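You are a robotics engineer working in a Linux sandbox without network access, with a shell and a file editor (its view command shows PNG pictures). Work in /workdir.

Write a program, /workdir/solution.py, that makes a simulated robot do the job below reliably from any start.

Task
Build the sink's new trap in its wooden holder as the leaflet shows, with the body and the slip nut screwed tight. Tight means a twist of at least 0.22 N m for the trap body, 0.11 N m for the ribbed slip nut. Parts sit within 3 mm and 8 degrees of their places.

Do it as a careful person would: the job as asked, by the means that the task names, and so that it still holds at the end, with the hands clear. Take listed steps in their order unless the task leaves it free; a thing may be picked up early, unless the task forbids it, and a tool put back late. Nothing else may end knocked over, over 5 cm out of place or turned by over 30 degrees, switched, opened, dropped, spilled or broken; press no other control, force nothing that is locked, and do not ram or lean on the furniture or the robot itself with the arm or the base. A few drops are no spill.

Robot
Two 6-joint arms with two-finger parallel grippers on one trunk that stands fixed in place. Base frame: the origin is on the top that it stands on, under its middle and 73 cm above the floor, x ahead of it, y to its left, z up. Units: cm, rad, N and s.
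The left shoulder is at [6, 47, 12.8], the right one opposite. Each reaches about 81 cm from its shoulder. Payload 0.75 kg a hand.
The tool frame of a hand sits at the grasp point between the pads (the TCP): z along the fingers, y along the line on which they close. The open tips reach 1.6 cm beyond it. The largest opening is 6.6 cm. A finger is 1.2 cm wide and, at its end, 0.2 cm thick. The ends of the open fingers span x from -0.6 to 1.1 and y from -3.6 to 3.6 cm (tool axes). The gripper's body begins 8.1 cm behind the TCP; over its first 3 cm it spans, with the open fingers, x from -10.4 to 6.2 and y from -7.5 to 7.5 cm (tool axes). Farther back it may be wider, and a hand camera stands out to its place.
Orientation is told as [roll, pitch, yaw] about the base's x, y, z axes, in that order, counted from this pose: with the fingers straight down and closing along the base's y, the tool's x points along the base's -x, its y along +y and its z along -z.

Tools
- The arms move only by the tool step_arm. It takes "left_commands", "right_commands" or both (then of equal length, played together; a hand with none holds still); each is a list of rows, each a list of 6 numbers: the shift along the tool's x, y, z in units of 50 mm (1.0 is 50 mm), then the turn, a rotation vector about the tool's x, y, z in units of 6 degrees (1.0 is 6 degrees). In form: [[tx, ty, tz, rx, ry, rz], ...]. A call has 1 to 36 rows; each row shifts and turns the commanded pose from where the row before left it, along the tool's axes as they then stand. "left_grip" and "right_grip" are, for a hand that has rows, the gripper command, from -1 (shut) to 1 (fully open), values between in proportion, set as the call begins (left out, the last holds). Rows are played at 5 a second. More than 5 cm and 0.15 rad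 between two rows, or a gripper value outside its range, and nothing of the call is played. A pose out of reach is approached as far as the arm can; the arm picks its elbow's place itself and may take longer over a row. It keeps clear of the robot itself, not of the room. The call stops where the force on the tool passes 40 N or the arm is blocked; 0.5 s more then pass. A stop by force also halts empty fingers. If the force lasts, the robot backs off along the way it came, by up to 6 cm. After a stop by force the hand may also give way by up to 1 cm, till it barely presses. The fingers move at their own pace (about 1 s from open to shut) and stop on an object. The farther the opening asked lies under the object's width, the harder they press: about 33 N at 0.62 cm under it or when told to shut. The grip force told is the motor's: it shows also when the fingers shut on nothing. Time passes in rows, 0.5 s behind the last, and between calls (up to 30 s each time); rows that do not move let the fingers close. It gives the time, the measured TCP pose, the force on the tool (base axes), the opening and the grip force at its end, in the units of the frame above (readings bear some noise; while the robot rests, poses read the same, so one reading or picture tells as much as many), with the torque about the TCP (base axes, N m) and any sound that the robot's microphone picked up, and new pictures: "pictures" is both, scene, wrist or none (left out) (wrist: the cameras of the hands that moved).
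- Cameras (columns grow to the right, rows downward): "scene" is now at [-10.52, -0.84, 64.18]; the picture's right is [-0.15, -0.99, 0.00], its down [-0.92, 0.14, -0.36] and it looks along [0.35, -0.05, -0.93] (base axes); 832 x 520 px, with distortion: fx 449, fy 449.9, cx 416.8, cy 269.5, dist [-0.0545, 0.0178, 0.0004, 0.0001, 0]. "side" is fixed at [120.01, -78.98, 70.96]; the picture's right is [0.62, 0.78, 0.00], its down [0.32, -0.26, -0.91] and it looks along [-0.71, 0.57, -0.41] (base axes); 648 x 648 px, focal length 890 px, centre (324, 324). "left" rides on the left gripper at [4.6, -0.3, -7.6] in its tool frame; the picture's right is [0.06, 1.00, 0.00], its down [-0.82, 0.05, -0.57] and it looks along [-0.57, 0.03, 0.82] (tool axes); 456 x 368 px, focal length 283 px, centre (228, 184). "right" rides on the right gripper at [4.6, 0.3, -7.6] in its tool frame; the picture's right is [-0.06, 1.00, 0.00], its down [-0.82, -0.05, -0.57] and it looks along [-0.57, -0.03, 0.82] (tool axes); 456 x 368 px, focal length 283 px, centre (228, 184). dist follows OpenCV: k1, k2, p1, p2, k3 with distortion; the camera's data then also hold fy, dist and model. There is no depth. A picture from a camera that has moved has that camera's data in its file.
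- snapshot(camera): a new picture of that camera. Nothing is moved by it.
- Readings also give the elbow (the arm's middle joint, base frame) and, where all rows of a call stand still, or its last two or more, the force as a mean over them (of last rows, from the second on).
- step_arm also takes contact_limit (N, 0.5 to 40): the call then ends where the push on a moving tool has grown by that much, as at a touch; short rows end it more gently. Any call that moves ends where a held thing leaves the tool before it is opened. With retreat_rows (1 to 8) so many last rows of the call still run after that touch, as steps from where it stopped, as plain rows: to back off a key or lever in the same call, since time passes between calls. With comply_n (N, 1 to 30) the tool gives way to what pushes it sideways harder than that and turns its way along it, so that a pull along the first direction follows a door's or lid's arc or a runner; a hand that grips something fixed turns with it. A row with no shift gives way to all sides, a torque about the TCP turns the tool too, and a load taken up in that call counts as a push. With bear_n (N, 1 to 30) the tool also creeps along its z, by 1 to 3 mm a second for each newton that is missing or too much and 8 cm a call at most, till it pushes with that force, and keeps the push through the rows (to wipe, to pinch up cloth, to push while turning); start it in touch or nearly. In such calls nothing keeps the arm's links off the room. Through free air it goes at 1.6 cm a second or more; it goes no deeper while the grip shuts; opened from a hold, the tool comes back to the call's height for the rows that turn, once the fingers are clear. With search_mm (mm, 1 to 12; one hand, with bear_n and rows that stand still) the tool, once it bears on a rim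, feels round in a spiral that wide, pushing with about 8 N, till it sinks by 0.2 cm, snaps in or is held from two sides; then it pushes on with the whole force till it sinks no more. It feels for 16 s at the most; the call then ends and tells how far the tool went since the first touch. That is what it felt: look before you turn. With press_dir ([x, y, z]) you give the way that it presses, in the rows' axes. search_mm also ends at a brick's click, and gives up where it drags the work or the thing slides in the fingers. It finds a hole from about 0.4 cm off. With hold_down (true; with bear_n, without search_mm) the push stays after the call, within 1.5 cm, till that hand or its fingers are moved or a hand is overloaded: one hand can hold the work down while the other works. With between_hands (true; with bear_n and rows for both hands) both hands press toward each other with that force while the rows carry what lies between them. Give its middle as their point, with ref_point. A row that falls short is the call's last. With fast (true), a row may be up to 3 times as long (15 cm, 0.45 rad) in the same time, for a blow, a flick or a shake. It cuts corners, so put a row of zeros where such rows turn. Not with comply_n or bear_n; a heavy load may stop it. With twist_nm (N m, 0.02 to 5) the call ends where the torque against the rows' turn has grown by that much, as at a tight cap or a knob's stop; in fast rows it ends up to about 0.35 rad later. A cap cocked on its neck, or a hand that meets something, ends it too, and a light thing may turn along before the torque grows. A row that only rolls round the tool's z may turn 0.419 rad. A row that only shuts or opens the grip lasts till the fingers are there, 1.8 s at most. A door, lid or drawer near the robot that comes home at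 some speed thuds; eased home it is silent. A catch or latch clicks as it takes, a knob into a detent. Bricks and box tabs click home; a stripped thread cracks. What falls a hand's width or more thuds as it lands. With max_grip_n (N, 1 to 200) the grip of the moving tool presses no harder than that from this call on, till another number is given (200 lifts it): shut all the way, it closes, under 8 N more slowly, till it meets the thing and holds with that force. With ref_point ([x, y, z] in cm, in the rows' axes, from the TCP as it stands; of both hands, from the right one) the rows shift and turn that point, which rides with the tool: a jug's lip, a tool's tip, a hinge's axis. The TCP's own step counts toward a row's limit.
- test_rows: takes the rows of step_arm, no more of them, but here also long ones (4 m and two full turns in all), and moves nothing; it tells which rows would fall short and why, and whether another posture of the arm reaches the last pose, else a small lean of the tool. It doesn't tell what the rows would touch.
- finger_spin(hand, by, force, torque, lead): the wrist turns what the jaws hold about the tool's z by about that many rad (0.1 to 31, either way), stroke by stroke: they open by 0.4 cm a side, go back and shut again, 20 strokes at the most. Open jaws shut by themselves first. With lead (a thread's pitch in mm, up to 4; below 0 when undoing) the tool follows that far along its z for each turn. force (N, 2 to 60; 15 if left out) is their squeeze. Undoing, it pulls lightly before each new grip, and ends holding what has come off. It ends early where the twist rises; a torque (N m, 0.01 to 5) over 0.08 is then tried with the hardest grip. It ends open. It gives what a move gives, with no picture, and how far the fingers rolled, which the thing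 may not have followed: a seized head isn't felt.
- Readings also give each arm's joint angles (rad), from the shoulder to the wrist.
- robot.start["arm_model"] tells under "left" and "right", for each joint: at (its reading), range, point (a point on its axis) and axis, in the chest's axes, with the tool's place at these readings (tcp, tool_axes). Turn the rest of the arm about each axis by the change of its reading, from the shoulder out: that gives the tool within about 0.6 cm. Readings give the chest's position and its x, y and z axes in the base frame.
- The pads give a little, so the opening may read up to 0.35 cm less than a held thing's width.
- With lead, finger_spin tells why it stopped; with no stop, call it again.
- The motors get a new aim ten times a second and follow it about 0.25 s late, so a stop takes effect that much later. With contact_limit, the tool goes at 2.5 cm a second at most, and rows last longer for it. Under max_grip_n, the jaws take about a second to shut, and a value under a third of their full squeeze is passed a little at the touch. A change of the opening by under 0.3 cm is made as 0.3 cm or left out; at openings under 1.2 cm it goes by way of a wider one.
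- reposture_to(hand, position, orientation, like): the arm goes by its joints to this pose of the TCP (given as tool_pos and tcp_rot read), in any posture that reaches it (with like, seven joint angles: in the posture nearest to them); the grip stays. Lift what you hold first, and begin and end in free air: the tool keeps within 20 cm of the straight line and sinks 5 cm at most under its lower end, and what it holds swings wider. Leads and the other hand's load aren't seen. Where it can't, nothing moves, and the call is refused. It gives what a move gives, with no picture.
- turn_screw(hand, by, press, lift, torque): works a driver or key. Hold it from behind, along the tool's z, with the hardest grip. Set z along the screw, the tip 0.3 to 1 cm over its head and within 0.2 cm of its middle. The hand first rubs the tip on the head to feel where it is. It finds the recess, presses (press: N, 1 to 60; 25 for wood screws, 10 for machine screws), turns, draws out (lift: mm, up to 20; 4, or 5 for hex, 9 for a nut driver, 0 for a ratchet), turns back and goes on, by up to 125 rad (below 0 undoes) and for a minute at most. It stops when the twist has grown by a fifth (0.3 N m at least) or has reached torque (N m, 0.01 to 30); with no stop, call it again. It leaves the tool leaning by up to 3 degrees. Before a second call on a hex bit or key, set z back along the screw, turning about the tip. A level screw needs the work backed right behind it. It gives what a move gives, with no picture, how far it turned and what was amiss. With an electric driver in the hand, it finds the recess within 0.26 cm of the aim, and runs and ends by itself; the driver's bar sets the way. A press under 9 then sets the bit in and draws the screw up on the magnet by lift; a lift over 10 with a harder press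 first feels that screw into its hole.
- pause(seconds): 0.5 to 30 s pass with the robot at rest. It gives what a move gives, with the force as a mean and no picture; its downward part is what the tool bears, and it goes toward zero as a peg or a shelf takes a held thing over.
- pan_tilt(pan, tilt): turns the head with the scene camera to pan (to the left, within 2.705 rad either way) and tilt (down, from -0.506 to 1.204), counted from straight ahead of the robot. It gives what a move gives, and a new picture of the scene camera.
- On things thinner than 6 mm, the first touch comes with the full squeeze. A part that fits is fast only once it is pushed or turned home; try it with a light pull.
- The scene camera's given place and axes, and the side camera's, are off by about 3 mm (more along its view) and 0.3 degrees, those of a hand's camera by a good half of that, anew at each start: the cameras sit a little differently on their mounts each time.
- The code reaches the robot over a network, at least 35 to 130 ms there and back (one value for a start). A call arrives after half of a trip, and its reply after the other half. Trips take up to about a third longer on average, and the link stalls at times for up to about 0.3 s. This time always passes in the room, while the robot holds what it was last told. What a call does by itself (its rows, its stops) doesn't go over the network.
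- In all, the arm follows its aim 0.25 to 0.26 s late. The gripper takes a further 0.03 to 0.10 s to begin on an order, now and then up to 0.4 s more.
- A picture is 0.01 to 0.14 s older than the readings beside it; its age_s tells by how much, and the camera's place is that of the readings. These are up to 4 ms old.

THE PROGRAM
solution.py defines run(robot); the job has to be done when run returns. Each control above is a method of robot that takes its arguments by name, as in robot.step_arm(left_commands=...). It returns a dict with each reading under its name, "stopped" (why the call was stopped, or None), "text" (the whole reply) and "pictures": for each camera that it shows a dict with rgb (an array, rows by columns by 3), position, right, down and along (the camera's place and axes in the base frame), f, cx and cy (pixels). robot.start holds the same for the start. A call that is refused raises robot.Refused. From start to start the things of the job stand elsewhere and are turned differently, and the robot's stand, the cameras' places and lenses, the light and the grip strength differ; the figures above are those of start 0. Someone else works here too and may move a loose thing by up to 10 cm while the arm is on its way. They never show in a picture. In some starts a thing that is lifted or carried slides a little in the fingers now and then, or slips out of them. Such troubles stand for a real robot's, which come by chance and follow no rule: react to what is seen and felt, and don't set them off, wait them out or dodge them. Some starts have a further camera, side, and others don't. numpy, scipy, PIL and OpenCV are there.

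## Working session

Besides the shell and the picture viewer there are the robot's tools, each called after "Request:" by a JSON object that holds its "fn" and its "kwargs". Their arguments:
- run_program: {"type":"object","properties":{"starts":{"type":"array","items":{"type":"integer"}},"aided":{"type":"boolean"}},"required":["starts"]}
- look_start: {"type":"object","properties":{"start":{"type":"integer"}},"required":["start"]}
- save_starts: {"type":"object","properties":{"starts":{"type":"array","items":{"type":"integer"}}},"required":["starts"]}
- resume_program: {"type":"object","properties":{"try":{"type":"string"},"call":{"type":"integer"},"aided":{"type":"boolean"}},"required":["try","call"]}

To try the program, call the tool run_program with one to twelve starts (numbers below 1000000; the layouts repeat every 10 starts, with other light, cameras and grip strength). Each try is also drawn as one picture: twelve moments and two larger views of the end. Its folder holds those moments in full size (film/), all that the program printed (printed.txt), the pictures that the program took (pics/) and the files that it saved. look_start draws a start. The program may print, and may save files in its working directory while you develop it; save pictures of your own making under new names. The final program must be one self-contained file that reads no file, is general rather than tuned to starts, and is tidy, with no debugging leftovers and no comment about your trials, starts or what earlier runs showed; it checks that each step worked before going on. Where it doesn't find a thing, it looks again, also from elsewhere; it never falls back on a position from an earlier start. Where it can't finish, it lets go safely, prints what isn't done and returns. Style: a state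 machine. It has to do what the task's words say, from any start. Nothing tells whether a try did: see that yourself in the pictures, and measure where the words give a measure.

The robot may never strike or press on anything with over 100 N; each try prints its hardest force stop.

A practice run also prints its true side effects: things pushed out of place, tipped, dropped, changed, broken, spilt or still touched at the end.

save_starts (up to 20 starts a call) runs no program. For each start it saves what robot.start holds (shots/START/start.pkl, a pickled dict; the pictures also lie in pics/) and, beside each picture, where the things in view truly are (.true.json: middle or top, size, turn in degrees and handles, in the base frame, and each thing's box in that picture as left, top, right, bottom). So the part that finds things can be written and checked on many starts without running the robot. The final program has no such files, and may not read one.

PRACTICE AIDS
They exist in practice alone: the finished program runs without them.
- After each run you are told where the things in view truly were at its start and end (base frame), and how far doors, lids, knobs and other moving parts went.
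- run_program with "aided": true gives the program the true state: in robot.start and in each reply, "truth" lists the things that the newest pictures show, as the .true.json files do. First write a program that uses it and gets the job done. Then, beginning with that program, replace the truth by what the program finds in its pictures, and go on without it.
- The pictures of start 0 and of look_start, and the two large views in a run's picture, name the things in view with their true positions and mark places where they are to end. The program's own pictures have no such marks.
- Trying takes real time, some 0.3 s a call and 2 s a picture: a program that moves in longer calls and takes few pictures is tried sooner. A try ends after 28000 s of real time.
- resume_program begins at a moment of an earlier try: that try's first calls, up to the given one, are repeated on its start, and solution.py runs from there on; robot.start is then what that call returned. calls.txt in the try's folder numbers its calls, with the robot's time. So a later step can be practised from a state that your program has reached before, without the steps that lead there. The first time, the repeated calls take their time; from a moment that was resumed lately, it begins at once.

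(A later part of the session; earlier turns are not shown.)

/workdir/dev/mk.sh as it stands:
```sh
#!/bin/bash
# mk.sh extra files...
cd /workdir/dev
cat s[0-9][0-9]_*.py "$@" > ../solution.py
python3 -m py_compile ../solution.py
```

```bash
cd /workdir/dev; ls ../runs/085_start178/ | grep ck | sort -V | tr '\n' ' '; grep -n "==\|!!\|stray" ../runs/085_start178/log.txt | cut -c1-220 | sed -n 1,60p
```

```text
ck0.pkl ck4.pkl ck15.pkl ck33.pkl ck51.pkl ck54.pkl ck66.pkl ck81.pkl ck105.pkl ck107.pkl ck118.pkl ck119.pkl ck145.pkl ck146.pkl ck153.pkl ck157.pkl ck164.pkl ck171.pkl ck175.pkl ck180.pkl ck184.pkl ck189.pkl ck193.pkl ck198.pkl ck202.pkl ck206.pkl ck211.pkl ck215.pkl ck222.pkl ck227.pkl ck231.pkl ck235.pkl ck240.pkl ck244.pkl ck249.pkl ck257.pkl ck261.pkl ck265.pkl ck273.pkl ck281.pkl ck285.pkl ck290.pkl ck294.pkl ck299.pkl ck303.pkl ck308.pkl ck312.pkl ck316.pkl ck321.pkl ck328.pkl ck335.pkl ck340.pkl ck344.pkl ck348.pkl ck353.pkl ck357.pkl ck362.pkl ck370.pkl ck374.pkl ck378.pkl ck385.pkl ck392.pkl ck396.pkl ck401.pkl ck405.pkl ck410.pkl ck414.pkl ck419.pkl ck423.pkl ck427.pkl ck432.pkl ck436.pkl ck443.pkl ck448.pkl ck452.pkl ck456.pkl ck461.pkl ck465.pkl ck470.pkl ck478.pkl ck482.pkl ck486.pkl ck493.pkl ck501.pkl ck505.pkl ck510.pkl ck514.pkl ck519.pkl ck523.pkl ck528.pkl ck532.pkl ck536.pkl ck541.pkl ck548.pkl ck555.pkl ck560.pkl ck564.pkl ck568.pkl ck573.pkl ck577.pkl ck582.pkl ck590.pkl ck594.pkl ck598.pkl ck605.pkl ck612.pkl ck616.pkl ck621.pkl ck625.pkl ck630.pkl ck634.pkl ck639.pkl ck643.pkl ck647.pkl ck652.pkl ck659.pkl ck666.pkl ck671.pkl ck675.pkl ck679.pkl ck684.pkl ck688.pkl ck693.pkl ck701.pkl ck705.pkl ck709.pkl ck716.pkl ck723.pkl ck727.pkl ck732.pkl ck736.pkl ck741.pkl ck745.pkl ck750.pkl ck754.pkl ck758.pkl ck763.pkl ck767.pkl ck774.pkl ck779.pkl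 ck783.pkl ck787.pkl ck792.pkl ck796.pkl ck801.pkl ck809.pkl ck813.pkl o005_cup_pick.jpg o006_cup_pick.jpg o007_cup_pick.jpg o008_cup_pick.jpg o009_cup_pick.jpg o012_cup_check.jpg o016_seal_pick.jpg o017_seal_pick.jpg o018_seal_pick.jpg o019_seal_pick.jpg o022_seal_check_seal.jpg o023_seal_check_seal.jpg o024_seal_check_seal.jpg o025_body_pick.jpg o026_body_pick.jpg o027_body_pick.jpg o028_body_pick.jpg o029_body_pick.jpg o030_body_pick.jpg 1:== cup survey call 0 t 0 real 0 cpu 1 left  
5:== cup choose call 4 t 10 real 61 cpu 14 left  true [3.2, -21.6, 3.0] yaw 41.0 tilt 0
14:== cup pick call 15 t 38 real 96 cpu 18 right est [  3.14 -21.25  -0.  ] 0.0deg true [3.2, -21.6, 3.0] yaw 41.0 tilt 0
28:== cup place call 33 t 64 real 120 cpu 20 right  true [3.3, -21.7, 9.5] yaw 41.0 tilt 0
34:== cup check call 51 t 84 real 144 cpu 20 right  true [16.0, -5.0, 3.6] yaw 28.0 tilt 0
38:== seal choose call 54 t 88 real 149 cpu 21 right est [ 0.   -0.02  0.65] 0.1deg true [16.0, -5.0, 3.6] yaw 28.0 tilt 0
48:== seal pick call 66 t 111 real 174 cpu 25 left est [31.27  8.71  1.2 ] 0.0deg true [31.4, 8.3, 1.4] yaw -106.0 tilt 0
60:== seal place call 81 t 136 real 202 cpu 25 left  true [31.5, 8.1, 8.0] yaw -106.0 tilt 2
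68:== seal check call 105 t 163 real 242 cpu 26 left  true [16.0, -5.0, 6.9] yaw -166.0 tilt 2
72:== seal check_seal call 107 t 166 real 247 cpu 26 left est [0.   0.   5.16] 0.0deg true [16.1, -4.9, 5.4] yaw -167.0 tilt 0
84:== body choose call 118 t 182 real 261 cpu 28 left est [0.03 0.03 5.16] 0.9deg true [16.1, -4.9, 5.4] yaw -167.0 tilt 0
86:== body pick call 119 t 182 real 262 cpu 29 left est [ 6.18 24.58  0.  ] 0.0deg true [7.1, 23.2, 3.4] yaw -51.0 tilt 0
106:!! setback while at drop (body): the fingers are empty
107:== body recover call 145 t 226 real 302 cpu 31 left est [ 9.93 30.01  0.  ] 0.0deg true [20.8, 29.4, 2.6] yaw -56.0 tilt 111
110:== body choose call 146 t 227 real 303 cpu 31 left est [0.03 0.03 5.16] 0.9deg true [16.1, -4.9, 5.4] yaw -167.0 tilt 0
111:== body examine call 146 t 227 real 303 cpu 31 left est [ 9.93 30.01  0.  ] 0.0deg true [20.8, 29.4, 2.6] yaw -56.0 tilt 111
114:      stray 32 -> 0.22 [20.7 30.6  2.9] tilt 90 h 50 0.28/109 | 0.20 [19.5 29.5  2.9] tilt 89 h -136 0.25/138 | 0.20 [20.6 30.7  3. ] tilt 89 h 49 0.27/111 15.6s
117:== body choose call 153 t 260 real 379 cpu 49 left est [0.05 0.01 5.18] 0.6deg true [16.1, -4.9, 5.4] yaw -167.0 tilt 0
118:== body find call 153 t 260 real 379 cpu 49 left  true [20.8, 29.4, 2.6] yaw -56.0 tilt 111
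120:      stray 34 -> 0.41 [18.7 29.6  3.4] tilt 179 h -134 0.48/69 | 0.38 [18.7 29.6  3.4] tilt 180 h 158 0.44/70 | 0.35 [18.7 29.6  3.4] tilt 179 h -140 0.44/73 20.5s
121:      stray 35 -> 0.42 [19.9 30.6  3.4] tilt 0 h 36 0.48/102 | 0.38 [18.7 29.6  3.4] tilt 180 h -158 0.46/70 | 0.36 [19.2 30.   3.4] tilt 179 h 13 0.46/72 17.9s
122:      stray 36 -> 0.33 [18.5 29.4  3.4] tilt 179 h 121 0.38/68 | 0.33 [20.  30.6  3.4] tilt 0 h 71 0.38/96 | 0.30 [18.7 29.7  3.4] tilt 179 h -132 0.35/69 16.6s
123:== body choose call 157 t 310 real 523 cpu 105 left est [0.05 0.01 5.18] 0.6deg true [16.1, -4.9, 5.4] yaw -167.0 tilt 0
124:== body examine call 157 t 310 real 523 cpu 105 left  true [20.8, 29.4, 2.6] yaw -56.0 tilt 111
127:      stray 38 -> 0.25 [19.9 30.3  2.9] tilt 91 h 39 0.29/204 | 0.23 [22.8 31.7  3.4] tilt 180 h 119 0.36/137 | 0.22 [20.  30.4  2.9] tilt 90 h 39 0.26/206 13.7s
130:== body choose call 164 t 357 real 582 cpu 119 left est [0.05 0.01 5.18] 0.6deg true [16.1, -4.9, 5.4] yaw -167.0 tilt 0
131:== body examine call 164 t 357 real 582 cpu 119 left  true [20.8, 29.4, 2.6] yaw -56.0 tilt 111
134:      stray 41 -> 0.24 [20.5 30.9  2.9] tilt 90 h 31 0.28/155 | 0.23 [20.2 30.8  2.9] tilt 91 h 44 0.26/151 | 0.22 [19.4 29.7  2.9] tilt 91 h -141 0.34/137 13.5s
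137:== body choose call 171 t 389 real 626 cpu 134 left est [0.05 0.01 5.18] 0.6deg true [16.1, -4.9, 5.4] yaw -167.0 tilt 0
138:== body examine call 171 t 389 real 626 cpu 134 left  true [20.8, 29.4, 2.6] yaw -56.0 tilt 111
141:      stray 44 -> 0.11 [37.  22.2  3.4] tilt 179 h -44 0.20/106 | 0.04 [38.2  9.   4.3] tilt 90 h -71 0.10/104 | 0.04 [34.5 10.8  4.6] tilt 10 h -122 0.19/124 6.1s
142:== body choose call 175 t 395 real 647 cpu 141 left est [0.05 0.01 5.18] 0.6deg true [16.1, -4.9, 5.4] yaw -167.0 tilt 0
143:== body examine call 175 t 395 real 647 cpu 141 left  true [20.8, 29.4, 2.6] yaw -56.0 tilt 111
147:      stray 46 -> 0.11 [19.  26.9  2.9] tilt 90 h 86 0.28/40 | 0.11 [19.  26.9  2.9] tilt 90 h 87 0.28/40 | 0.09 [18.3 23.4  2.9] tilt 90 h 129 0.20/54 12.1s
148:== body choose call 180 t 409 real 675 cpu 153 right est [0.06 0.03 5.19] 0.8deg true [16.1, -4.9, 5.4] yaw -167.0 tilt 0
149:== body examine call 180 t 409 real 675 cpu 153 right  true [20.8, 29.4, 2.6] yaw -56.0 tilt 111
152:      stray 48 -> 0.19 [20.6 30.6  3.4] tilt 0 h -49 0.27/59 | 0.16 [19.2 30.8  2.9] tilt 90 h 134 0.25/53 | 0.16 [20.6 28.9  3.4] tilt 0 h -14 0.22/65 14.8s
153:== body choose call 184 t 426 real 705 cpu 169 right est [0.07 0.05 5.19] 0.5deg true [16.1, -4.9, 5.4] yaw -167.0 tilt 0
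154:== body examine call 184 t 426 real 705 cpu 169 right  true [20.8, 29.4, 2.6] yaw -56.0 tilt 111
158:      stray 50 -> 0.08 [15.7 -3.8  9.2] tilt 7 h 108 0.29/148 | 0.08 [15.6 -3.7  9.4] tilt 4 h 105 0.28/148 | 0.07 [15.7 -3.7  9.4] tilt 7 h 114 0.27/145 11.3s
159:== body choose call 189 t 451 real 741 cpu 181 left est [0.07 0.04 5.2 ] 0.4deg true [16.1, -4.9, 5.4] yaw -167.0 tilt 0
160:== body examine call 189 t 451 real 741 cpu 181 left  true [20.8, 29.4, 2.6] yaw -56.0 tilt 111
163:      stray 52 -> 0.13 [ 24.5 -34.5   3.5] tilt 176 h -77 0.52/31 | 0.13 [37.6  3.6  3.4] tilt 174 h 22 0.23/99 | 0.12 [ 24.4 -34.3   3.5] tilt 178 h -57 0.47/30 14.7s
164:== body choose call 193 t 466 real 774 cpu 196 left est [0.07 0.04 5.2 ] 0.5deg true [16.1, -4.9, 5.4] yaw -167.0 tilt 0
165:== body examine call 193 t 466 real 774 cpu 196 left  true [20.8, 29.4, 2.6] yaw -56.0 tilt 111
169:      stray 54 -> 0.12 [16.  -4.4  9.1] tilt 1 h 75 0.34/61 | 0.10 [16.2 -4.5  9. ] tilt 3 h 111 0.30/64 | 0.09 [15.8 -4.8  9.4] tilt 1 h -129 0.25/61 11.6s
170:== body choose call 198 t 491 real 810 cpu 208 right est [0.07 0.04 5.2 ] 0.4deg true [16.1, -4.9, 5.4] yaw -167.0 tilt 0
171:== body examine call 198 t 491 real 810 cpu 208 right  true [20.8, 29.4, 2.6] yaw -56.0 tilt 111
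174:      stray 56 -> 0.13 [37.9  7.2  3.9] tilt 173 h 129 0.25/44 | 0.12 [37.6  7.4  3.7] tilt 176 h 70 0.24/46 | 0.12 [36.3  4.6  4.6] tilt 3 h -105 0.23/81 14.3s
175:== body choose call 202 t 508 real 838 cpu 223 right est [0.07 0.04 5.2 ] 0.4deg true [16.1, -4.9, 5.4] yaw -167.0 tilt 0
176:== body examine call 202 t 508 real 838 cpu 223 right  true [20.8, 29.4, 2.6] yaw -56.0 tilt 111
179:      stray 58 -> 0.06 [-11.3 -18.2   2.9] tilt 90 h -172 0.14/140 | 0.05 [-11.8  -3.9   3. ] tilt 89 h -177 0.15/134 | 0.04 [-11.1  -0.7   2.9] tilt 89 h -172 0.12/118 15.0s
180:== body choose call 206 t 529 real 870 cpu 239 right est [0.07 0.04 5.2 ] 0.4deg true [16.1, -4.9, 5.4] yaw -167.0 tilt 0
181:== body examine call 206 t 529 real 870 cpu 239 right  true [20.8, 29.4, 2.6] yaw -56.0 tilt 111
185:      stray 60 -> 0.15 [-7.6 -1.1  3.7] tilt 177 h 144 0.24/108 | 0.11 [-7.5 -1.   3.7] tilt 177 h 180 0.18/106 | 0.09 [-9.8 14.7  3. ] tilt 89 h -180 0.25/117 14.1s
186:== body choose call 211 t 558 real 905 cpu 253 left est [0.07 0.04 5.2 ] 0.4deg true [16.1, -4.9, 5.4] yaw -167.0 tilt 0
187:== body examine call 211 t 558 real 905 cpu 253 left  true [20.8, 29.4, 2.6] yaw -56.0 tilt 111
190:      stray 62 -> 0.19 [15.9 -4.3  8.8] tilt 3 h 96 0.53/32 | 0.15 [15.9 -4.3  8.8] tilt 2 h 83 0.64/25 | 0.15 [15.9 -4.1  9.4] tilt 6 h 113 0.45/29 12.9s
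191:== body choose call 215 t 578 real 931 cpu 267 left est [0.07 0.04 5.2 ] 0.4deg true [16.1, -4.9, 5.4] yaw -167.0 tilt 0
192:== body examine call 215 t 578 real 931 cpu 267 left  true [20.8, 29.4, 2.6] yaw -56.0 tilt 111
```

```bash
cd /workdir/dev; ls ../runs/085_start177/ | grep ck | sort -V | tr '\n' ' '; grep -n "==\|!!\|stray" ../runs/085_start177/log.txt | cut -c1-220 | sed -n 1,50p
```

```text
ck0.pkl ck4.pkl ck15.pkl ck33.pkl ck50.pkl ck53.pkl ck54.pkl ck68.pkl ck79.pkl ck81.pkl ck92.pkl ck93.pkl ck116.pkl ck117.pkl ck124.pkl ck125.pkl ck132.pkl ck133.pkl ck140.pkl ck141.pkl ck148.pkl ck149.pkl ck156.pkl ck157.pkl ck164.pkl ck165.pkl ck172.pkl ck173.pkl ck180.pkl ck181.pkl ck188.pkl ck189.pkl ck196.pkl ck197.pkl ck204.pkl ck205.pkl ck212.pkl ck213.pkl ck220.pkl ck221.pkl ck228.pkl ck229.pkl ck236.pkl ck237.pkl ck244.pkl ck245.pkl ck252.pkl ck253.pkl ck260.pkl ck261.pkl ck268.pkl ck269.pkl ck276.pkl o005_cup_pick.jpg o006_cup_pick.jpg o007_cup_pick.jpg o008_cup_pick.jpg o009_cup_pick.jpg o012_cup_check.jpg o013_seal_pick.jpg o014_seal_pick.jpg o015_seal_pick.jpg o016_seal_pick.jpg o019_seal_check_seal.jpg o020_seal_check_seal.jpg o021_seal_check_seal.jpg o022_body_pick.jpg o023_body_pick.jpg o024_body_pick.jpg o025_body_pick.jpg o026_body_pick.jpg 1:== cup survey call 0 t 0 real 0 cpu 1 left  
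5:== cup choose call 4 t 9 real 67 cpu 15 left  true [24.8, -27.8, 3.0] yaw -67.0 tilt 0
14:== cup pick call 15 t 38 real 101 cpu 19 right est [ 24.97 -27.98  -0.  ] 0.0deg true [24.8, -27.8, 3.0] yaw -67.0 tilt 0
28:== cup place call 33 t 62 real 125 cpu 21 right  true [24.8, -27.8, 9.4] yaw -67.0 tilt 0
34:== cup check call 50 t 81 real 150 cpu 22 right  true [14.0, -5.0, 3.6] yaw -29.0 tilt 0
38:== seal choose call 53 t 85 real 155 cpu 22 right est [0.03 0.04 0.63] 0.1deg true [14.0, -5.0, 3.6] yaw -29.0 tilt 0
40:== seal pick call 54 t 85 real 156 cpu 22 right est [ 15.06 -29.3    1.2 ] 0.0deg true [15.0, -29.1, 1.4] yaw 81.0 tilt 0
52:== seal place call 68 t 110 real 181 cpu 23 right  true [15.0, -29.2, 7.8] yaw 79.0 tilt 2
58:== seal check call 79 t 126 real 210 cpu 24 right  true [14.0, -5.0, 6.9] yaw 170.0 tilt 1
62:== seal check_seal call 81 t 130 real 215 cpu 24 right est [0.   0.   5.16] 0.0deg true [13.9, -5.0, 5.4] yaw 173.0 tilt 0
74:== body choose call 92 t 147 real 232 cpu 26 right est [-0.06  0.03  5.16] 0.9deg true [13.9, -5.0, 5.4] yaw 173.0 tilt 0
76:== body pick call 93 t 147 real 233 cpu 26 right est [  2.5  -13.17  -0.  ] 0.0deg true [1.1, -12.8, 3.4] yaw 167.0 tilt 0
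93:!! setback while at drop (body): the fingers are empty
94:== body recover call 116 t 185 real 265 cpu 29 right est [  3.7  -14.79   0.  ] 0.0deg true [2.2, -8.0, 2.5] yaw 164.0 tilt 90
97:== body choose call 117 t 186 real 266 cpu 29 right est [-0.07  0.04  5.19] 1.1deg true [13.9, -5.0, 5.4] yaw 173.0 tilt 0
98:== body examine call 117 t 186 real 266 cpu 29 right est [  3.7  -14.79   0.  ] 0.0deg true [2.2, -8.0, 2.5] yaw 164.0 tilt 90
101:      stray 28 -> 0.64 [ 3.5 -8.4  2.9] tilt 90 h 74 0.79/143 | 0.55 [ 3.5 -8.4  2.9] tilt 90 h 73 0.78/143 | 0.32 [  2.8 -10.8   2.8] tilt 91 h -106 0.44/195 16.2s
104:== body choose call 124 t 213 real 325 cpu 46 right est [-0.11  0.03  5.21] 1.0deg true [13.9, -5.0, 5.4] yaw 173.0 tilt 0
105:!! setback while at choose (body): no hand can get at it
106:== body recover call 124 t 213 real 328 cpu 47 right est [  2.59 -11.7    2.93] 89.9deg true [2.2, -8.0, 2.5] yaw 164.0 tilt 90
109:== body choose call 125 t 216 real 329 cpu 47 right est [-0.11  0.03  5.21] 1.0deg true [13.9, -5.0, 5.4] yaw 173.0 tilt 0
110:== body examine call 125 t 216 real 329 cpu 47 right est [  2.59 -11.7    2.93] 89.9deg true [2.2, -8.0, 2.5] yaw 164.0 tilt 90
113:      stray 31 -> 0.67 [ 3.5 -8.4  2.9] tilt 89 h 74 0.83/145 | 0.62 [ 3.5 -8.4  2.9] tilt 89 h 74 0.83/146 | 0.24 [ 3.3 -9.3  3.4] tilt 179 h -171 0.33/118 16.4s
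116:== body choose call 132 t 242 real 406 cpu 65 right est [-0.12  0.04  5.2 ] 0.5deg true [13.9, -5.0, 5.4] yaw 173.0 tilt 0
117:!! setback while at choose (body): no hand can get at it
118:== body recover call 132 t 242 real 408 cpu 66 right est [  2.59 -11.71   2.96] 89.9deg true [2.2, -8.0, 2.5] yaw 164.0 tilt 90
121:== body choose call 133 t 245 real 410 cpu 66 right est [-0.12  0.04  5.2 ] 0.5deg true [13.9, -5.0, 5.4] yaw 173.0 tilt 0
122:== body examine call 133 t 245 real 410 cpu 66 right est [  2.59 -11.71   2.96] 89.9deg true [2.2, -8.0, 2.5] yaw 164.0 tilt 90
125:      stray 34 -> 0.72 [ 3.5 -8.4  2.9] tilt 89 h 74 0.88/146 | 0.63 [ 3.5 -8.4  2.9] tilt 89 h 73 0.84/146 | 0.24 [ 3.2 -9.6  3.4] tilt 178 h -170 0.32/118 16.6s
128:== body choose call 140 t 271 real 483 cpu 84 right est [-0.12  0.03  5.21] 0.4deg true [13.9, -5.0, 5.4] yaw 173.0 tilt 0
129:!! setback while at choose (body): no hand can get at it
130:== body recover call 140 t 271 real 484 cpu 85 right est [  2.6  -11.73   2.97] 90.0deg true [2.2, -8.0, 2.5] yaw 164.0 tilt 90
133:== body choose call 141 t 274 real 486 cpu 85 right est [-0.12  0.03  5.21] 0.4deg true [13.9, -5.0, 5.4] yaw 173.0 tilt 0
134:== body examine call 141 t 274 real 486 cpu 85 right est [  2.6  -11.73   2.97] 90.0deg true [2.2, -8.0, 2.5] yaw 164.0 tilt 90
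137:      stray 37 -> 0.69 [ 3.5 -8.4  2.9] tilt 89 h 74 0.86/146 | 0.65 [ 3.5 -8.4  2.9] tilt 89 h 73 0.87/146 | 0.22 [ 3.  -9.9  2.7] tilt 93 h -109 0.30/175 14.8s
140:== body choose call 148 t 298 real 526 cpu 101 right est [-0.12  0.03  5.21] 0.3deg true [13.9, -5.0, 5.4] yaw 173.0 tilt 0
141:!! setback while at choose (body): no hand can get at it
142:== body recover call 148 t 298 real 527 cpu 101 right est [  2.6  -11.72   2.98] 90.0deg true [2.2, -8.0, 2.5] yaw 164.0 tilt 90
145:== body choose call 149 t 300 real 529 cpu 101 right est [-0.12  0.03  5.21] 0.3deg true [13.9, -5.0, 5.4] yaw 173.0 tilt 0
146:== body examine call 149 t 300 real 529 cpu 101 right est [  2.6  -11.72   2.98] 90.0deg true [2.2, -8.0, 2.5] yaw 164.0 tilt 90
149:      stray 40 -> 0.69 [ 3.5 -8.4  2.9] tilt 89 h 74 0.86/146 | 0.66 [ 3.5 -8.4  2.9] tilt 89 h 73 0.88/146 | 0.25 [  3.  -10.3   2.8] tilt 92 h -106 0.34/179 14.7s
152:== body choose call 156 t 325 real 570 cpu 117 right est [-0.12  0.03  5.21] 0.2deg true [13.9, -5.0, 5.4] yaw 173.0 tilt 0
153:!! setback while at choose (body): no hand can get at it
154:== body recover call 156 t 325 real 571 cpu 118 right est [  2.6  -11.72   2.96] 90.0deg true [2.2, -8.0, 2.5] yaw 164.0 tilt 90
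157:== body choose call 157 t 327 real 573 cpu 118 right est [-0.12  0.03  5.21] 0.2deg true [13.9, -5.0, 5.4] yaw 173.0 tilt 0
158:== body examine call 157 t 327 real 573 cpu 118 right est [  2.6  -11.72   2.96] 90.0deg true [2.2, -8.0, 2.5] yaw 164.0 tilt 90
161:      stray 43 -> 0.70 [ 3.5 -8.4  2.9] tilt 89 h 74 0.86/146 | 0.65 [ 3.5 -8.4  3. ] tilt 89 h 73 0.87/146 | 0.25 [ 3.4 -9.   2.9] tilt 90 h -91 0.31/179 14.3s
164:== body choose call 164 t 352 real 610 cpu 133 right est [-0.13  0.03  5.21] 0.2deg true [13.9, -5.0, 5.4] yaw 173.0 tilt 0
165:!! setback while at choose (body): no hand can get at it
166:== body recover call 164 t 352 real 611 cpu 134 right est [  2.6  -11.72   2.97] 90.0deg true [2.2, -8.0, 2.5] yaw 164.0 tilt 90
```

```bash
cd /workdir/dev; : > drops.txt; echo "pipe_choose setback 10" > stop.txt; echo "085_start178 146" > resume.txt; ./mk.sh dev0.py dev1.py; ls ../runs | tail -3; cat sumry.sh
```

```text
085_start177
085_start178
085_start179
#!/bin/bash
cd /workdir/runs; for d in $1*; do echo "$d $(grep END $d/log.txt | cut -c5-200) $(grep -c 'seal free_seal' $d/log.txt)fs"; grep '!! setback' $d/log.txt | cut -c20-120 | sort | uniq -c | head -5; done
```

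Request:
{"fn": "resume_program", "kwargs": {"try": "085_start178", "call": 146, "aided": true}}

```text
start 178: the program ran to its end; ended at 694 s after 188 calls; force stops 0; side effects: none; picture: runs/086_start178/film.png
truly, at the start (base frame, cm): trap cup middle [3.2, -21.6, 3.0], turned 41.0 degrees; black seal middle [31.4, 8.3, 1.4], turned -106.0 degrees; inlet pipe middle [25.0, -16.0, 3.8], turned -75.0 degrees; red washer middle [19.0, -22.8, 0.4], turned -14.0 degrees; steel waste fitting middle [29.1, -25.2, 2.0], turned 151.0 degrees; trap body middle [7.1, 23.2, 3.4], turned -51.0 degrees; ribbed slip nut middle [25.1, -40.4, 1.2], turned 34.0 degrees
truly, at the end (base frame, cm): trap cup middle [16.0, -5.0, 3.6], turned 28.0 degrees; black seal middle [16.0, -5.0, 5.4], turned -169.0 degrees; inlet pipe middle [25.0, -16.0, 3.8], turned -75.0 degrees; red washer middle [19.0, -22.8, 0.4], turned -14.0 degrees; steel waste fitting middle [29.1, -25.2, 2.0], turned 151.0 degrees; trap body middle [16.0, -6.3, 9.0], turned -91.0 degrees; ribbed slip nut middle [25.1, -40.4, 1.2], turned 34.0 degrees; seal rest middle [31.3, 8.3, 0.6], turned -106.0 degrees; trap leaflet middle [48.4, 2.3, 13.3], turned -86.0 degrees
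setback while at set_down (body): stopped in row 21 (left hand): the held thing left the tool; the commanded pose is now the measured one
setback while at recover (body): the fingers are empty
body: twist 0.53 N m
```

```bash
cd /workdir/runs/086_start178; cut -c1-230 log.txt | sed -n 1,110p
```

```text
== body examine call 146 t 227 real 310 cpu 1 left est [ 9.93 30.01  0.  ] 0.0deg 
      move l reach 15 z 18 roll 1.6 sag [-0.8  2.5 -4.1] [0.7 1.  0.1] miss [ 0.2  1.7 -1.6]
   look 1 l rest 0.93/54 | d 0.1mm 0.0deg 0.1s
      stray 2 -> 0.36 [16.8 29.5  3.1] tilt 111 h 42 0.39/112 | 0.36 [16.1 29.   3.1] tilt 110 h -60 0.41/110 | 0.36 [16.6 30.1  2.9] tilt 113 h 44 0.42/124 16.7s
      move l reach 23 z 16 roll -1.9 sag [ 0.7  0.8 -1.2] [0.9 0.2 0. ] miss [ 0.5 -2.1  3.7]
   look 3 l body 0.13/138 | d 0.0mm 0.0deg 0.3s
== body choose call 154 t 263 real 365 cpu 19 left est [0.03 0.03 5.16] 0.9deg true [16.1, -4.9, 5.4] yaw -167.0 tilt 0
== body find call 154 t 263 real 365 cpu 19 left  true [20.8, 29.4, 2.6] yaw -56.0 tilt 111
      move l reach 22 z 27 roll -0.0 sag [-1.5 -1.7 -4.9] [ 0.6  0.6 -0.8] miss [-2.6 -2.2  2.3]
      stray 4 -> 0.70 [20.2 30.9  3.1] tilt 111 h 43 0.78/72 | 0.59 [20.1 30.9  3.1] tilt 111 h 44 0.80/71 | 0.58 [20.2 30.9  3.1] tilt 111 h 42 0.73/71 22.9s
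== body choose call 156 t 272 real 397 cpu 42 left est [0.03 0.03 5.16] 0.9deg true [16.1, -4.9, 5.4] yaw -167.0 tilt 0
== body examine call 156 t 272 real 397 cpu 42 left  true [20.8, 29.4, 2.6] yaw -56.0 tilt 111
      move l reach 19 z 22 roll 1.4 sag [ 0.6  2.6 -2.4] [1.  0.6 0.4] miss [ 1.8  0.8 -1.8]
   look 5 l  | d 0.0mm 0.0deg 0.0s
      stray 6 -> 0.71 [20.7 33.7  3.2] tilt 109 h 48 0.79/114 | 0.64 [20.8 33.5  3.2] tilt 109 h 49 0.80/113 | 0.51 [20.9 34.5  3.2] tilt 109 h 50 0.83/112 18.1s
      move l reach 22 z 16 roll -1.9 sag [0.9 0.6 1. ] [ 0.7 -0.6 -0. ] miss [ 1.7 -0.8  1.2]
   look 7 l holder 0.89/74 cup 0.90/10 body 0.26/162 | d 2.2mm 0.5deg 0.5s
== body choose call 164 t 331 real 461 cpu 62 left est [0.03 0.03 5.16] 0.9deg true [16.1, -4.9, 5.4] yaw -167.0 tilt 0
== body examine call 164 t 331 real 461 cpu 62 left  true [20.8, 29.4, 2.6] yaw -56.0 tilt 111
      move l reach 23 z 17 roll -1.9 sag [-2.2  1.5 -3. ] [0.7 0.1 0.1] miss [ 0.8 -0.1  1.1]
   look 8 l holder 0.86/85 cup 0.90/21 seal 0.68/19 | d 0.4mm 0.2deg 0.2s
      stray 9 -> 0.82 [21.4 29.1  3.1] tilt 111 h 41 0.92/155 | 0.80 [21.4 29.2  3.1] tilt 111 h 41 0.92/156 | 0.62 [21.9 29.2  3.1] tilt 111 h 41 0.91/157 19.4s
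      move l reach 22 z 16 roll 1.2 sag [-4.1  3.6 -5.5] [1.2 0.9 0. ] miss [ 1.6  1.6 -2.8]
   look 10 l body 0.88/147 | d 2.7mm 0.2deg 0.1s
== body choose call 171 t 362 real 505 cpu 82 left est [0.06 0.02 5.16] 1.2deg true [16.1, -4.9, 5.4] yaw -167.0 tilt 0
      grip left lean 0.00 roll 1.5 0.2s
== body pick call 172 t 362 real 506 cpu 82 left est [17.86 28.21  4.27] 68.6deg true [20.8, 29.4, 2.6] yaw -56.0 tilt 111
      move l reach 22 z 10 roll 1.5 sag [2.  0.2 0.2] [ 0.8 -0.2 -0.4] miss [-0.4 -1.8  0.4]
   look 11 l body 0.92/153 | d 0.7mm 0.1deg 0.1s
      lower [-0.1 -0.3  0.7] mm F1.5 
   look 12 l body 0.86/187 | d 0.2mm 0.1deg 0.1s
      lower [ 0.5 -0.  -0.1] mm F1.9 
   look 13 l body 0.87/226 | d 0.2mm 0.0deg 0.1s
      shut w5.07
      move l reach 22 z 10 roll 1.5 sag [-2.3  3.4 -5.8] [ 0.9  1.  -0. ] miss [1.8 1.1 0.8]
      rise 6.5 reach 22: [ 0.7  2.  65.9] [ 0.1 -0.1 -0.1]
   look 14 l [body 0.94/211 at [ 5.7   0.04 -1.28] ax [-53.3  -0.5]]  | d 0.0mm 0.0deg 0.1s
== body set_down call 187 t 384 real 530 cpu 83 left  true [20.9, 29.4, 9.2] yaw -56.0 tilt 111
      free spot [28.71 35.94  3.49] tilt 90 lean 0.37 roll -1.4 0.6s
      STOP 189 stopped in row 21 (left hand): the held thing left the tool; the commanded pose is now the measured one
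      move l reach 24 z 9 roll -0.1 sag [0. 0. 0.] [0. 0. 0.] miss [-90.8  -3.7  16.8]
!! setback while at set_down (body): stopped in row 21 (left hand): the held thing left the tool; the commanded pose is now the measured one
== body recover call 189 t 390 real 538 cpu 84 left  true [20.3, 31.5, 2.5] yaw -105.0 tilt 90
      shut w0.00
!! setback while at recover (body): the fingers are empty
== body recover call 190 t 392 real 540 cpu 84 left est [19.63 35.58  0.  ] 0.0deg true [20.3, 31.5, 2.5] yaw -105.0 tilt 90
      move l reach 24 z 11 roll -0.0 sag [-2.7 -0.4 -4.8] [-0.1  0.7  0.1] miss [-2.2 -1.7  2.1]
      rise 1.5 reach 24: [-0.5 -2.7 17.1] [-0.9 -0.3  0.1]
== body choose call 191 t 393 real 541 cpu 84 left est [0.06 0.02 5.16] 1.2deg true [16.1, -4.9, 5.4] yaw -167.0 tilt 0
== body examine call 191 t 393 real 541 cpu 84 left est [19.63 35.58  0.  ] 0.0deg true [20.3, 31.5, 2.5] yaw -105.0 tilt 90
      move l reach 19 z 17 roll -1.9 sag [-2.  -1.7 -3.6] [-0.5  0.8 -0.2] miss [-1.1 -0.7  0.6]
   look 15 l holder 0.83/140 cup 0.96/27 seal 0.61/28 | d 1.3mm 0.5deg 0.2s
      stray 16 -> 0.82 [20.5 32.8  2.9] tilt 90 h -15 0.87/117 | 0.71 [20.5 32.7  2.9] tilt 90 h -15 0.87/117 | 0.68 [20.6 32.8  2.9] tilt 90 h -16 0.87/117 20.3s
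      move l reach 20 z 16 roll 2.0 sag [1.5 3.4 0. ] [ 0.6 -0.2 -0. ] miss [ 1.8  0.7 -1.1]
   look 17 l body 0.77/144 | d 0.1mm 0.0deg 0.1s
== body choose call 199 t 433 real 599 cpu 105 left est [0.05 0.02 5.17] 1.0deg true [16.1, -4.9, 5.4] yaw -167.0 tilt 0
      grip left lean 0.60 roll 0.4 0.2s
== body pick call 200 t 433 real 600 cpu 106 left est [17.27 33.71  2.91] 89.6deg true [20.3, 31.5, 2.5] yaw -105.0 tilt 90
      move l reach 24 z 10 roll 0.4 sag [-0.6 -2.3  0.4] [ 0.1  0.2 -0.1] miss [ 0.3 -2.8  2. ]
   look 18 l body 0.82/239 | d 0.8mm 0.1deg 0.1s
      lower [ 0.3  0.1 -0.3] mm F1.1 
   look 19 l body 0.78/263 | d 0.1mm 0.2deg 0.1s
      lower [ 0.2  0.2 -0.5] mm F2.3 
   look 20 l body 0.74/312 | d 0.2mm 0.1deg 0.1s
      shut w3.97
      move l reach 24 z 10 roll 0.4 sag [-0.9 -1.1 -4.2] [-0.2  0.7 -0.1] miss [ 0.3 -0.7 -1.4]
      rise 6.5 reach 23: [ 0.7 -0.3 63.6] [ 0. -0.  0.]
   look 21 l [body 0.68/304 at [ 5.32 -0.01  4.1 ] ax [-47.7   0.3]]  | d 0.0mm 0.0deg 0.1s
== body set_down call 215 t 456 real 627 cpu 107 left  true [20.4, 31.5, 8.8] yaw -105.0 tilt 90
      free spot [15.   21.02  0.  ] tilt 0 lean 0.98 roll -2.0 0.5s
      move l reach 28 z 11 roll -2.1 sag [-0.1  2.2  0. ] [0.7 0.3 0.6] miss [3.  0.8 1.3]
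   look 22 l [body 0.62/310 at [5.31 0.01 4.13] ax [-47.6   0.2]]  | d 0.0mm 0.0deg 0.1s
      lower [-0.7  0.7 -0.3] mm F0.4 
      land (0.5 -0.7 4.7|0) (0.1 -0.2 3.0|0) (-0.2 0.3 0.7|1) (-0.6 0.2 -0.2|5) (-0.5 0.2 -0.3|8)
      move l reach 28 z 11 roll -2.1 sag [-0.6  1.  -6. ] [-0.2  1.  -0.5] miss [ 0.2 -0.6 -1.5]
      rise 4.5 reach 28: [ 0.7  0.  43.5] [-0.5  0.1 -0.3]
== body choose call 229 t 483 real 681 cpu 108 left est [0.05 0.02 5.17] 1.0deg true [16.1, -4.9, 5.4] yaw -167.0 tilt 0
== body examine call 229 t 483 real 681 cpu 108 left est [14.95 21.04 -0.03] 0.0deg true [15.0, 22.0, 3.4] yaw 103.0 tilt 0
      move l reach 21 z 16 roll -0.0 sag [1.5 1.9 0.1] [ 0.4  0.1 -0.1] miss [-1.   3.8 -2.6]
   look 23 l holder 0.88/233 rest 0.88/66 pipe 0.62/13 washer 0.47/17 cup 0.82/85 seal 0.70/53 | d 0.5mm 0.3deg 0.3s
      stray 24 -> 0.79 [15.2 21.1  3.4] tilt 0 h -18 0.86/213 | 0.70 [15.2 21.1  3.4] tilt 0 h -13 0.81/211 | 0.63 [15.2 21.1  3.4] tilt 0 h -13 0.77/212 20.9s
      move l reach 26 z 11 roll 1.2 sag [-2.8  3.4 -1.9] [ 0.7  0.3 -0.1] miss [ 0.9 -0.2 -0.1]
   look 25 l rest 0.71/72 body 0.91/239 | d 0.7mm 0.1deg 0.2s
== body choose call 237 t 520 real 743 cpu 130 left est [0.08 0.03 5.18] 0.8deg true [16.1, -4.9, 5.4] yaw -167.0 tilt 0
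      grip left lean 0.17 roll -0.0 0.2s
== body pick call 238 t 520 real 744 cpu 130 left est [15.15 21.05  0.  ] 0.0deg true [15.0, 22.0, 3.4] yaw 103.0 tilt 0
      move l reach 21 z 10 roll -0.0 sag [2.2 0.2 0.3] [0.6 0.1 0. ] miss [-1.1 -0.5 -0.2]
   look 26 l holder 0.89/220 rest 0.92/72 cup 0.87/15 body 0.87/268 | d 0.4mm 0.2deg 0.2s
      yaw True 103.7
      move l reach 28 z 14 roll -0.1 sag [-4.1  0.3 -1.3] [ 0.3  0.5 -0.1] miss [0.4 1.8 1.5]
   look 27 l holder 0.86/248 rest 0.78/51 nut 0.65/49 pipe 0.65/51 washer 0.47/30 fitting 0.52/25 cup 0.88/101 seal 0.74/65 body 0.87/190 | d 0.6mm 0.1deg 0.4s
      lower [-0.6  0.4 -1.2] mm F0.9 
   look 28 l holder 0.85/257 rest 0.79/52 nut 0.78/9 pipe 0.67/27 fitting 0.00/18 cup 0.83/107 seal 0.70/66 body 0.91/260 | d 0.3mm 0.1deg 0.4s
      lower [ 0.4 -0.2  0. ] mm F2.0 
   look 29 l holder 0.83/248 rest 0.82/60 pipe 0.80/20 fitting 0.00/8 cup 0.84/87 seal 0.56/61 body 0.93/317 | d 0.5mm 0.1deg 0.3s
      shut w3.97
      move l reach 28 z 14 roll -0.0 sag [-1.9  2.9 -6.8] [0.6 1.1 0. ] miss [ 2.3  0.  -1.4]
      rise 6.5 reach 27: [ 0.9  1.8 63.6] [0.3 0.1 0.1]
   look 30 l [body 0.90/277 at [1.11 0.03 6.76] ax [-10.3  -0.1]] holder 0.85/127 nut 0.67/49 pipe 0.56/54 washer 0.48/27 fitting 0.52/25 cup 0.88/56 seal 0.70/37 | d 0.6mm 0.1deg 0.4s
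== body place call 256 t 547 real 780 cpu 132 left  true [15.2, 22.0, 9.8] yaw 104.0 tilt 0
      move l reach 53 z 18 roll 0.1 sag [-2.9  3.4 -4.4] [ 0.4  1.  -0.3] miss [-2.   1.6  2.7]
   look 31 l [body 0.90/276 at [1.12 0.03 6.76] ax [-10.3  -0.1]] holder 0.79/67 nut 0.81/73 pipe 0.52/29 fitting 0.60/63 cup 0.00/13 seal 0.56/16 | d 0.4mm 0.1deg 0.4s
      lower [-0.1  0.5 -1.5] mm F-2.1 
   look 32 l [body 0.88/276 at [1.11 0.03 6.76] ax [-10.3  -0.1]] holder 0.84/89 nut 0.76/75 pipe 0.72/40 washer 0.76/46 fitting 0.54/61 cup 0.00/28 seal 0.62/26 | d 0.4mm 0.0deg 0.4s
      land (0.8 0.3 4.7|-1) (1.0 -0.5 2.6|0) (0.3 -1.1 1.3|5) (0.5 -1.8 1.3|9)
== body regrip call 269 t 563 real 813 cpu 133 left  true [15.8, -3.8, 9.8] yaw 101.0 tilt 0
      move l reach 53 z 20 roll 0.1 sag [  1.6   3.  -17.7] [0.6 2.2 0.2] miss [ 1.  -2.1  0.5]
      rise 4.5 reach 52: [ 2.3  0.6 45.5] [-0.  -0.1  0.2]
      move l reach 21 z 26 roll -0.0 sag [ 2.  -1.3 -1.5] [-0.2 -0.3 -0.3] miss [-1.9 -2.6 -3.9]
      move r reach 44 z 20 roll 2.4 sag [-3.3 -3.2 -7.9] [-0.8  0.9 -0.6] miss [ 0.4 -1.1 -1.4]
```

```bash
cd /workdir/runs; grep -l "no hand can get" */log.txt | while read f; do echo "$f $(grep 'no hand can get' $f | cut -c1-50 | sort | uniq -c | tr '\n' ' ') $(grep END $f | cut -c1-120)"; done; echo; echo "forced drops:"; grep -h "DROP" 0[6-8]*/log.txt | wc -l; ls | wc -l
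```

```text
042_start120/log.txt       4 !! setback while at choose (seal): no hand can get  END todo ['seal', 'body', 'pipe', 'washer', 'nut', 'fitting'] setbacks {'seal': 5} calls 70 t 114 real 164
044_start108/log.txt       8 !! setback while at choose (cup): no hand can get   END todo [] setbacks {'cup': 9, 'seal': 2, 'body': 10, 'pipe': 1, 'washer': 3, 'nut': 1, 'fitting': 2, 'end': 0} calls 5
045_start133/log.txt       2 !! setback while at choose (seal): no hand can get  END todo ['seal', 'body', 'pipe', 'washer', 'nut', 'fitting'] setbacks {'cup': 0, 'seal': 17} calls 269 t 478 real 672
045_start134/log.txt       1 !! setback while at choose (seal): no hand can get  END todo ['seal', 'body', 'pipe', 'washer', 'nut', 'fitting'] setbacks {'cup': 0, 'seal': 15} calls 501 t 905 real 1101
055_start133/log.txt       2 !! setback while at choose (seal): no hand can get  END todo ['body', 'pipe', 'washer', 'nut', 'fitting'] setbacks {'cup': 0, 'seal': 6} calls 256 t 410 real 293
056_start133/log.txt       5 !! setback while at choose (seal): no hand can get  END todo ['seal', 'body', 'pipe', 'washer', 'nut', 'fitting'] setbacks {'cup': 0, 'seal': 16} calls 177 t 329 real 233
062_start133/log.txt       2 !! setback while at choose (seal): no hand can get  END todo ['seal', 'body', 'pipe', 'washer', 'nut', 'fitting'] setbacks {'cup': 0, 'seal': 17} calls 384 t 776 real 1087
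063_start133/log.txt       1 !! setback while at choose (seal): no hand can get  END todo ['seal', 'body', 'pipe', 'washer', 'nut', 'fitting'] setbacks {'cup': 0, 'seal': 16} calls 404 t 830 real 1062
064_start133/log.txt       2 !! setback while at choose (seal): no hand can get  END todo ['seal', 'body', 'pipe', 'washer', 'nut', 'fitting'] setbacks {'cup': 0, 'seal': 17} calls 336 t 665 real 680
085_start177/log.txt      20 !! setback while at choose (body): no hand can get  END todo ['body', 'pipe', 'washer', 'nut', 'fitting'] setbacks {'cup': 0, 'seal': 0, 'body': 21} calls 281 t 742 real 11

forced drops:
10
155
```

```bash
cd /workdir/runs; for d in 07[6-9]* 08[0-5]*; do [ -f $d/log.txt ] && echo "$d drops $(grep -c DROP $d/log.txt) $(grep END $d/log.txt | cut -c5-150)"; done
```

```text
076_start136 drops 0 todo ['body', 'pipe', 'washer', 'nut', 'fitting'] setbacks {'cup': 0, 'seal': 4} calls 207 t 299 real 312
077_start136 drops 0 todo ['body', 'pipe', 'washer', 'nut', 'fitting'] setbacks {'cup': 0, 'seal': 2} calls 167 t 243 real 79
078_start136 drops 0 todo ['body', 'pipe', 'washer', 'nut', 'fitting'] setbacks {'cup': 0, 'seal': 0} calls 114 t 156 real 175
079_start136 drops 0 todo ['body', 'pipe', 'washer', 'nut', 'fitting'] setbacks {'cup': 0, 'seal': 2} calls 161 t 240 real 177
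080_start136 drops 0 todo ['body', 'pipe', 'washer', 'nut', 'fitting'] setbacks {'cup': 0, 'seal': 0} calls 101 t 144 real 56
081_start140 drops 0 todo [] setbacks {'cup': 0, 'seal': 0, 'body': 0, 'pipe': 0, 'washer': 0, 'nut': 0, 'fitting': 0, 'end': 0} calls 443 t 681 real 1026
081_start141 drops 0 todo [] setbacks {'cup': 0, 'seal': 0, 'body': 0, 'pipe': 0, 'washer': 0, 'nut': 0, 'fitting': 0, 'end': 0} calls 439 t 699 real 1007
081_start142 drops 0 todo [] setbacks {'cup': 0, 'seal': 0, 'body': 0, 'pipe': 0, 'washer': 0, 'nut': 0, 'fitting': 4, 'end': 0} calls 503 t 835 real 1157
081_start143 drops 0 todo [] setbacks {'cup': 0, 'seal': 0, 'body': 0, 'pipe': 0, 'washer': 0, 'nut': 0, 'fitting': 0, 'end': 0} calls 446 t 729 real 1032
081_start144 drops 0 todo [] setbacks {'cup': 0, 'seal': 0, 'body': 0, 'pipe': 0, 'washer': 0, 'nut': 0, 'fitting': 0, 'end': 0} calls 418 t 658 real 973
081_start145 drops 0 todo [] setbacks {'cup': 0, 'seal': 0, 'body': 0, 'pipe': 0, 'washer': 0, 'nut': 0, 'fitting': 0, 'end': 0} calls 420 t 699 real 982
081_start146 drops 0 todo [] setbacks {'cup': 0, 'seal': 2, 'body': 0, 'pipe': 0, 'washer': 1, 'nut': 0, 'fitting': 0, 'end': 0} calls 486 t 744 real 1049
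081_start147 drops 0 todo [] setbacks {'cup': 1, 'seal': 0, 'body': 0, 'pipe': 0, 'washer': 0, 'nut': 1, 'fitting': 0, 'end': 0} calls 500 t 795 real 1111
081_start148 drops 0 todo [] setbacks {'cup': 0, 'seal': 0, 'body': 0, 'pipe': 0, 'washer': 0, 'nut': 0, 'fitting': 0, 'end': 0} calls 448 t 703 real 990
081_start149 drops 0 todo [] setbacks {'cup': 0, 'seal': 0, 'body': 0, 'pipe': 0, 'washer': 0, 'nut': 0, 'fitting': 4, 'end': 0} calls 589 t 889 real 1253
083_start150 drops 0 todo ['pipe', 'washer', 'nut', 'fitting'] setbacks {'cup': 2, 'seal': 0, 'body': 0} calls 235 t 402 real 543
083_start151 drops 0 todo ['pipe', 'washer', 'nut', 'fitting'] setbacks {'cup': 0, 'seal': 0, 'body': 0} calls 174 t 283 real 402
083_start152 drops 0 todo ['pipe', 'washer', 'nut', 'fitting'] setbacks {'cup': 0, 'seal': 0, 'body': 0} calls 179 t 285 real 397
083_start153 drops 0 todo ['pipe', 'washer', 'nut', 'fitting'] setbacks {'cup': 0, 'seal': 0, 'body': 1} calls 190 t 328 real 466
083_start154 drops 0 todo ['pipe', 'washer', 'nut', 'fitting'] setbacks {'cup': 0, 'seal': 0, 'body': 0} calls 196 t 304 real 448
083_start155 drops 0 todo ['pipe', 'washer', 'nut', 'fitting'] setbacks {'cup': 2, 'seal': 0, 'body': 1} calls 264 t 458 real 597
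083_start156 drops 0 todo ['pipe', 'washer', 'nut', 'fitting'] setbacks {'cup': 0, 'seal': 0, 'body': 0} calls 201 t 334 real 448
083_start157 drops 0 todo ['pipe', 'washer', 'nut', 'fitting'] setbacks {'cup': 0, 'seal': 0, 'body': 0} calls 175 t 288 real 422
083_start158 drops 0 todo ['pipe', 'washer', 'nut', 'fitting'] setbacks {'cup': 0, 'seal': 2, 'body': 0} calls 254 t 418 real 528
083_start159 drops 0 todo ['pipe', 'washer', 'nut', 'fitting'] setbacks {'cup': 0, 'seal': 1, 'body': 1} calls 213 t 361 real 503
084_start160 drops 0 todo [] setbacks {'cup': 0, 'seal': 0, 'body': 0, 'pipe': 0, 'washer': 0, 'nut': 0, 'fitting': 0, 'end': 0} calls 435 t 664 real 907
084_start161 drops 0 todo [] setbacks {'cup': 0, 'seal': 0, 'body': 1, 'pipe': 0, 'washer': 0, 'nut': 0, 'fitting': 0, 'end': 0} calls 453 t 714 real 1006
084_start162 drops 0 todo [] setbacks {'cup': 0, 'seal': 0, 'body': 0, 'pipe': 0, 'washer': 1, 'nut': 0, 'fitting': 0, 'end': 0} calls 467 t 722 real 987
084_start163 drops 0 todo [] setbacks {'cup': 0, 'seal': 0, 'body': 0, 'pipe': 0, 'washer': 0, 'nut': 0, 'fitting': 0, 'end': 0} calls 437 t 706 real 967
084_start164 drops 0 todo [] setbacks {'cup': 0, 'seal': 0, 'body': 0, 'pipe': 0, 'washer': 0, 'nut': 0, 'fitting': 0, 'end': 0} calls 427 t 644 real 907
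084_start165 drops 0 todo [] setbacks {'cup': 0, 'seal': 0, 'body': 0, 'pipe': 0, 'washer': 1, 'nut': 0, 'fitting': 0, 'end': 0} calls 448 t 708 real 996
084_start166 drops 0 todo [] setbacks {'cup': 4, 'seal': 0, 'body': 1, 'pipe': 0, 'washer': 0, 'nut': 0, 'fitting': 0, 'end': 0} calls 602 t 986 real 1267
084_start167 drops 0 todo [] setbacks {'cup': 0, 'seal': 0, 'body': 1, 'pipe': 0, 'washer': 0, 'nut': 0, 'fitting': 0, 'end': 0} calls 443 t 727 real 991
084_start168 drops 0 todo [] setbacks {'cup': 0, 'seal': 0, 'body': 0, 'pipe': 0, 'washer': 0, 'nut': 0, 'fitting': 0, 'end': 0} calls 433 t 675 real 892
084_start169 drops 0 todo [] setbacks {'cup': 0, 'seal': 0, 'body': 0, 'pipe': 0, 'washer': 0, 'nut': 0, 'fitting': 0, 'end': 0} calls 458 t 750 real 1028
085_start170 drops 1 todo ['pipe', 'washer', 'nut', 'fitting'] setbacks {'cup': 0, 'seal': 0, 'body': 5} calls 252 t 478 real 779
085_start171 drops 1 todo ['pipe', 'washer', 'nut', 'fitting'] setbacks {'cup': 1, 'seal': 0, 'body': 1} calls 227 t 398 real 607
085_start172 drops 1 todo ['pipe', 'washer', 'nut', 'fitting'] setbacks {'cup': 0, 'seal': 0, 'body': 6} calls 276 t 523 real 873
085_start173 drops 1 todo ['pipe', 'washer', 'nut', 'fitting'] setbacks {'cup': 0, 'seal': 0, 'body': 2} calls 248 t 438 real 674
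085_start174 drops 1 todo ['pipe', 'washer', 'nut', 'fitting'] setbacks {'cup': 0, 'seal': 0, 'body': 2} calls 260 t 440 real 673
085_start175 drops 1 todo ['body', 'pipe', 'washer', 'nut', 'fitting'] setbacks {'cup': 0, 'seal': 0, 'body': 22} calls 630 t 2489 real 3918
085_start176 drops 1 todo ['pipe', 'washer', 'nut', 'fitting'] setbacks {'cup': 0, 'seal': 0, 'body': 1} calls 246 t 421 real 622
085_start177 drops 1 todo ['body', 'pipe', 'washer', 'nut', 'fitting'] setbacks {'cup': 0, 'seal': 0, 'body': 21} calls 281 t 742 real 1187
085_start178 drops 1 todo ['body', 'pipe', 'washer', 'nut', 'fitting'] setbacks {'cup': 0, 'seal': 0, 'body': 22} calls 818 t 3298 real 5087
085_start179 drops 1 todo ['pipe', 'washer', 'nut', 'fitting'] setbacks {'cup': 0, 'seal': 0, 'body': 1} calls 208 t 349 real 512
```

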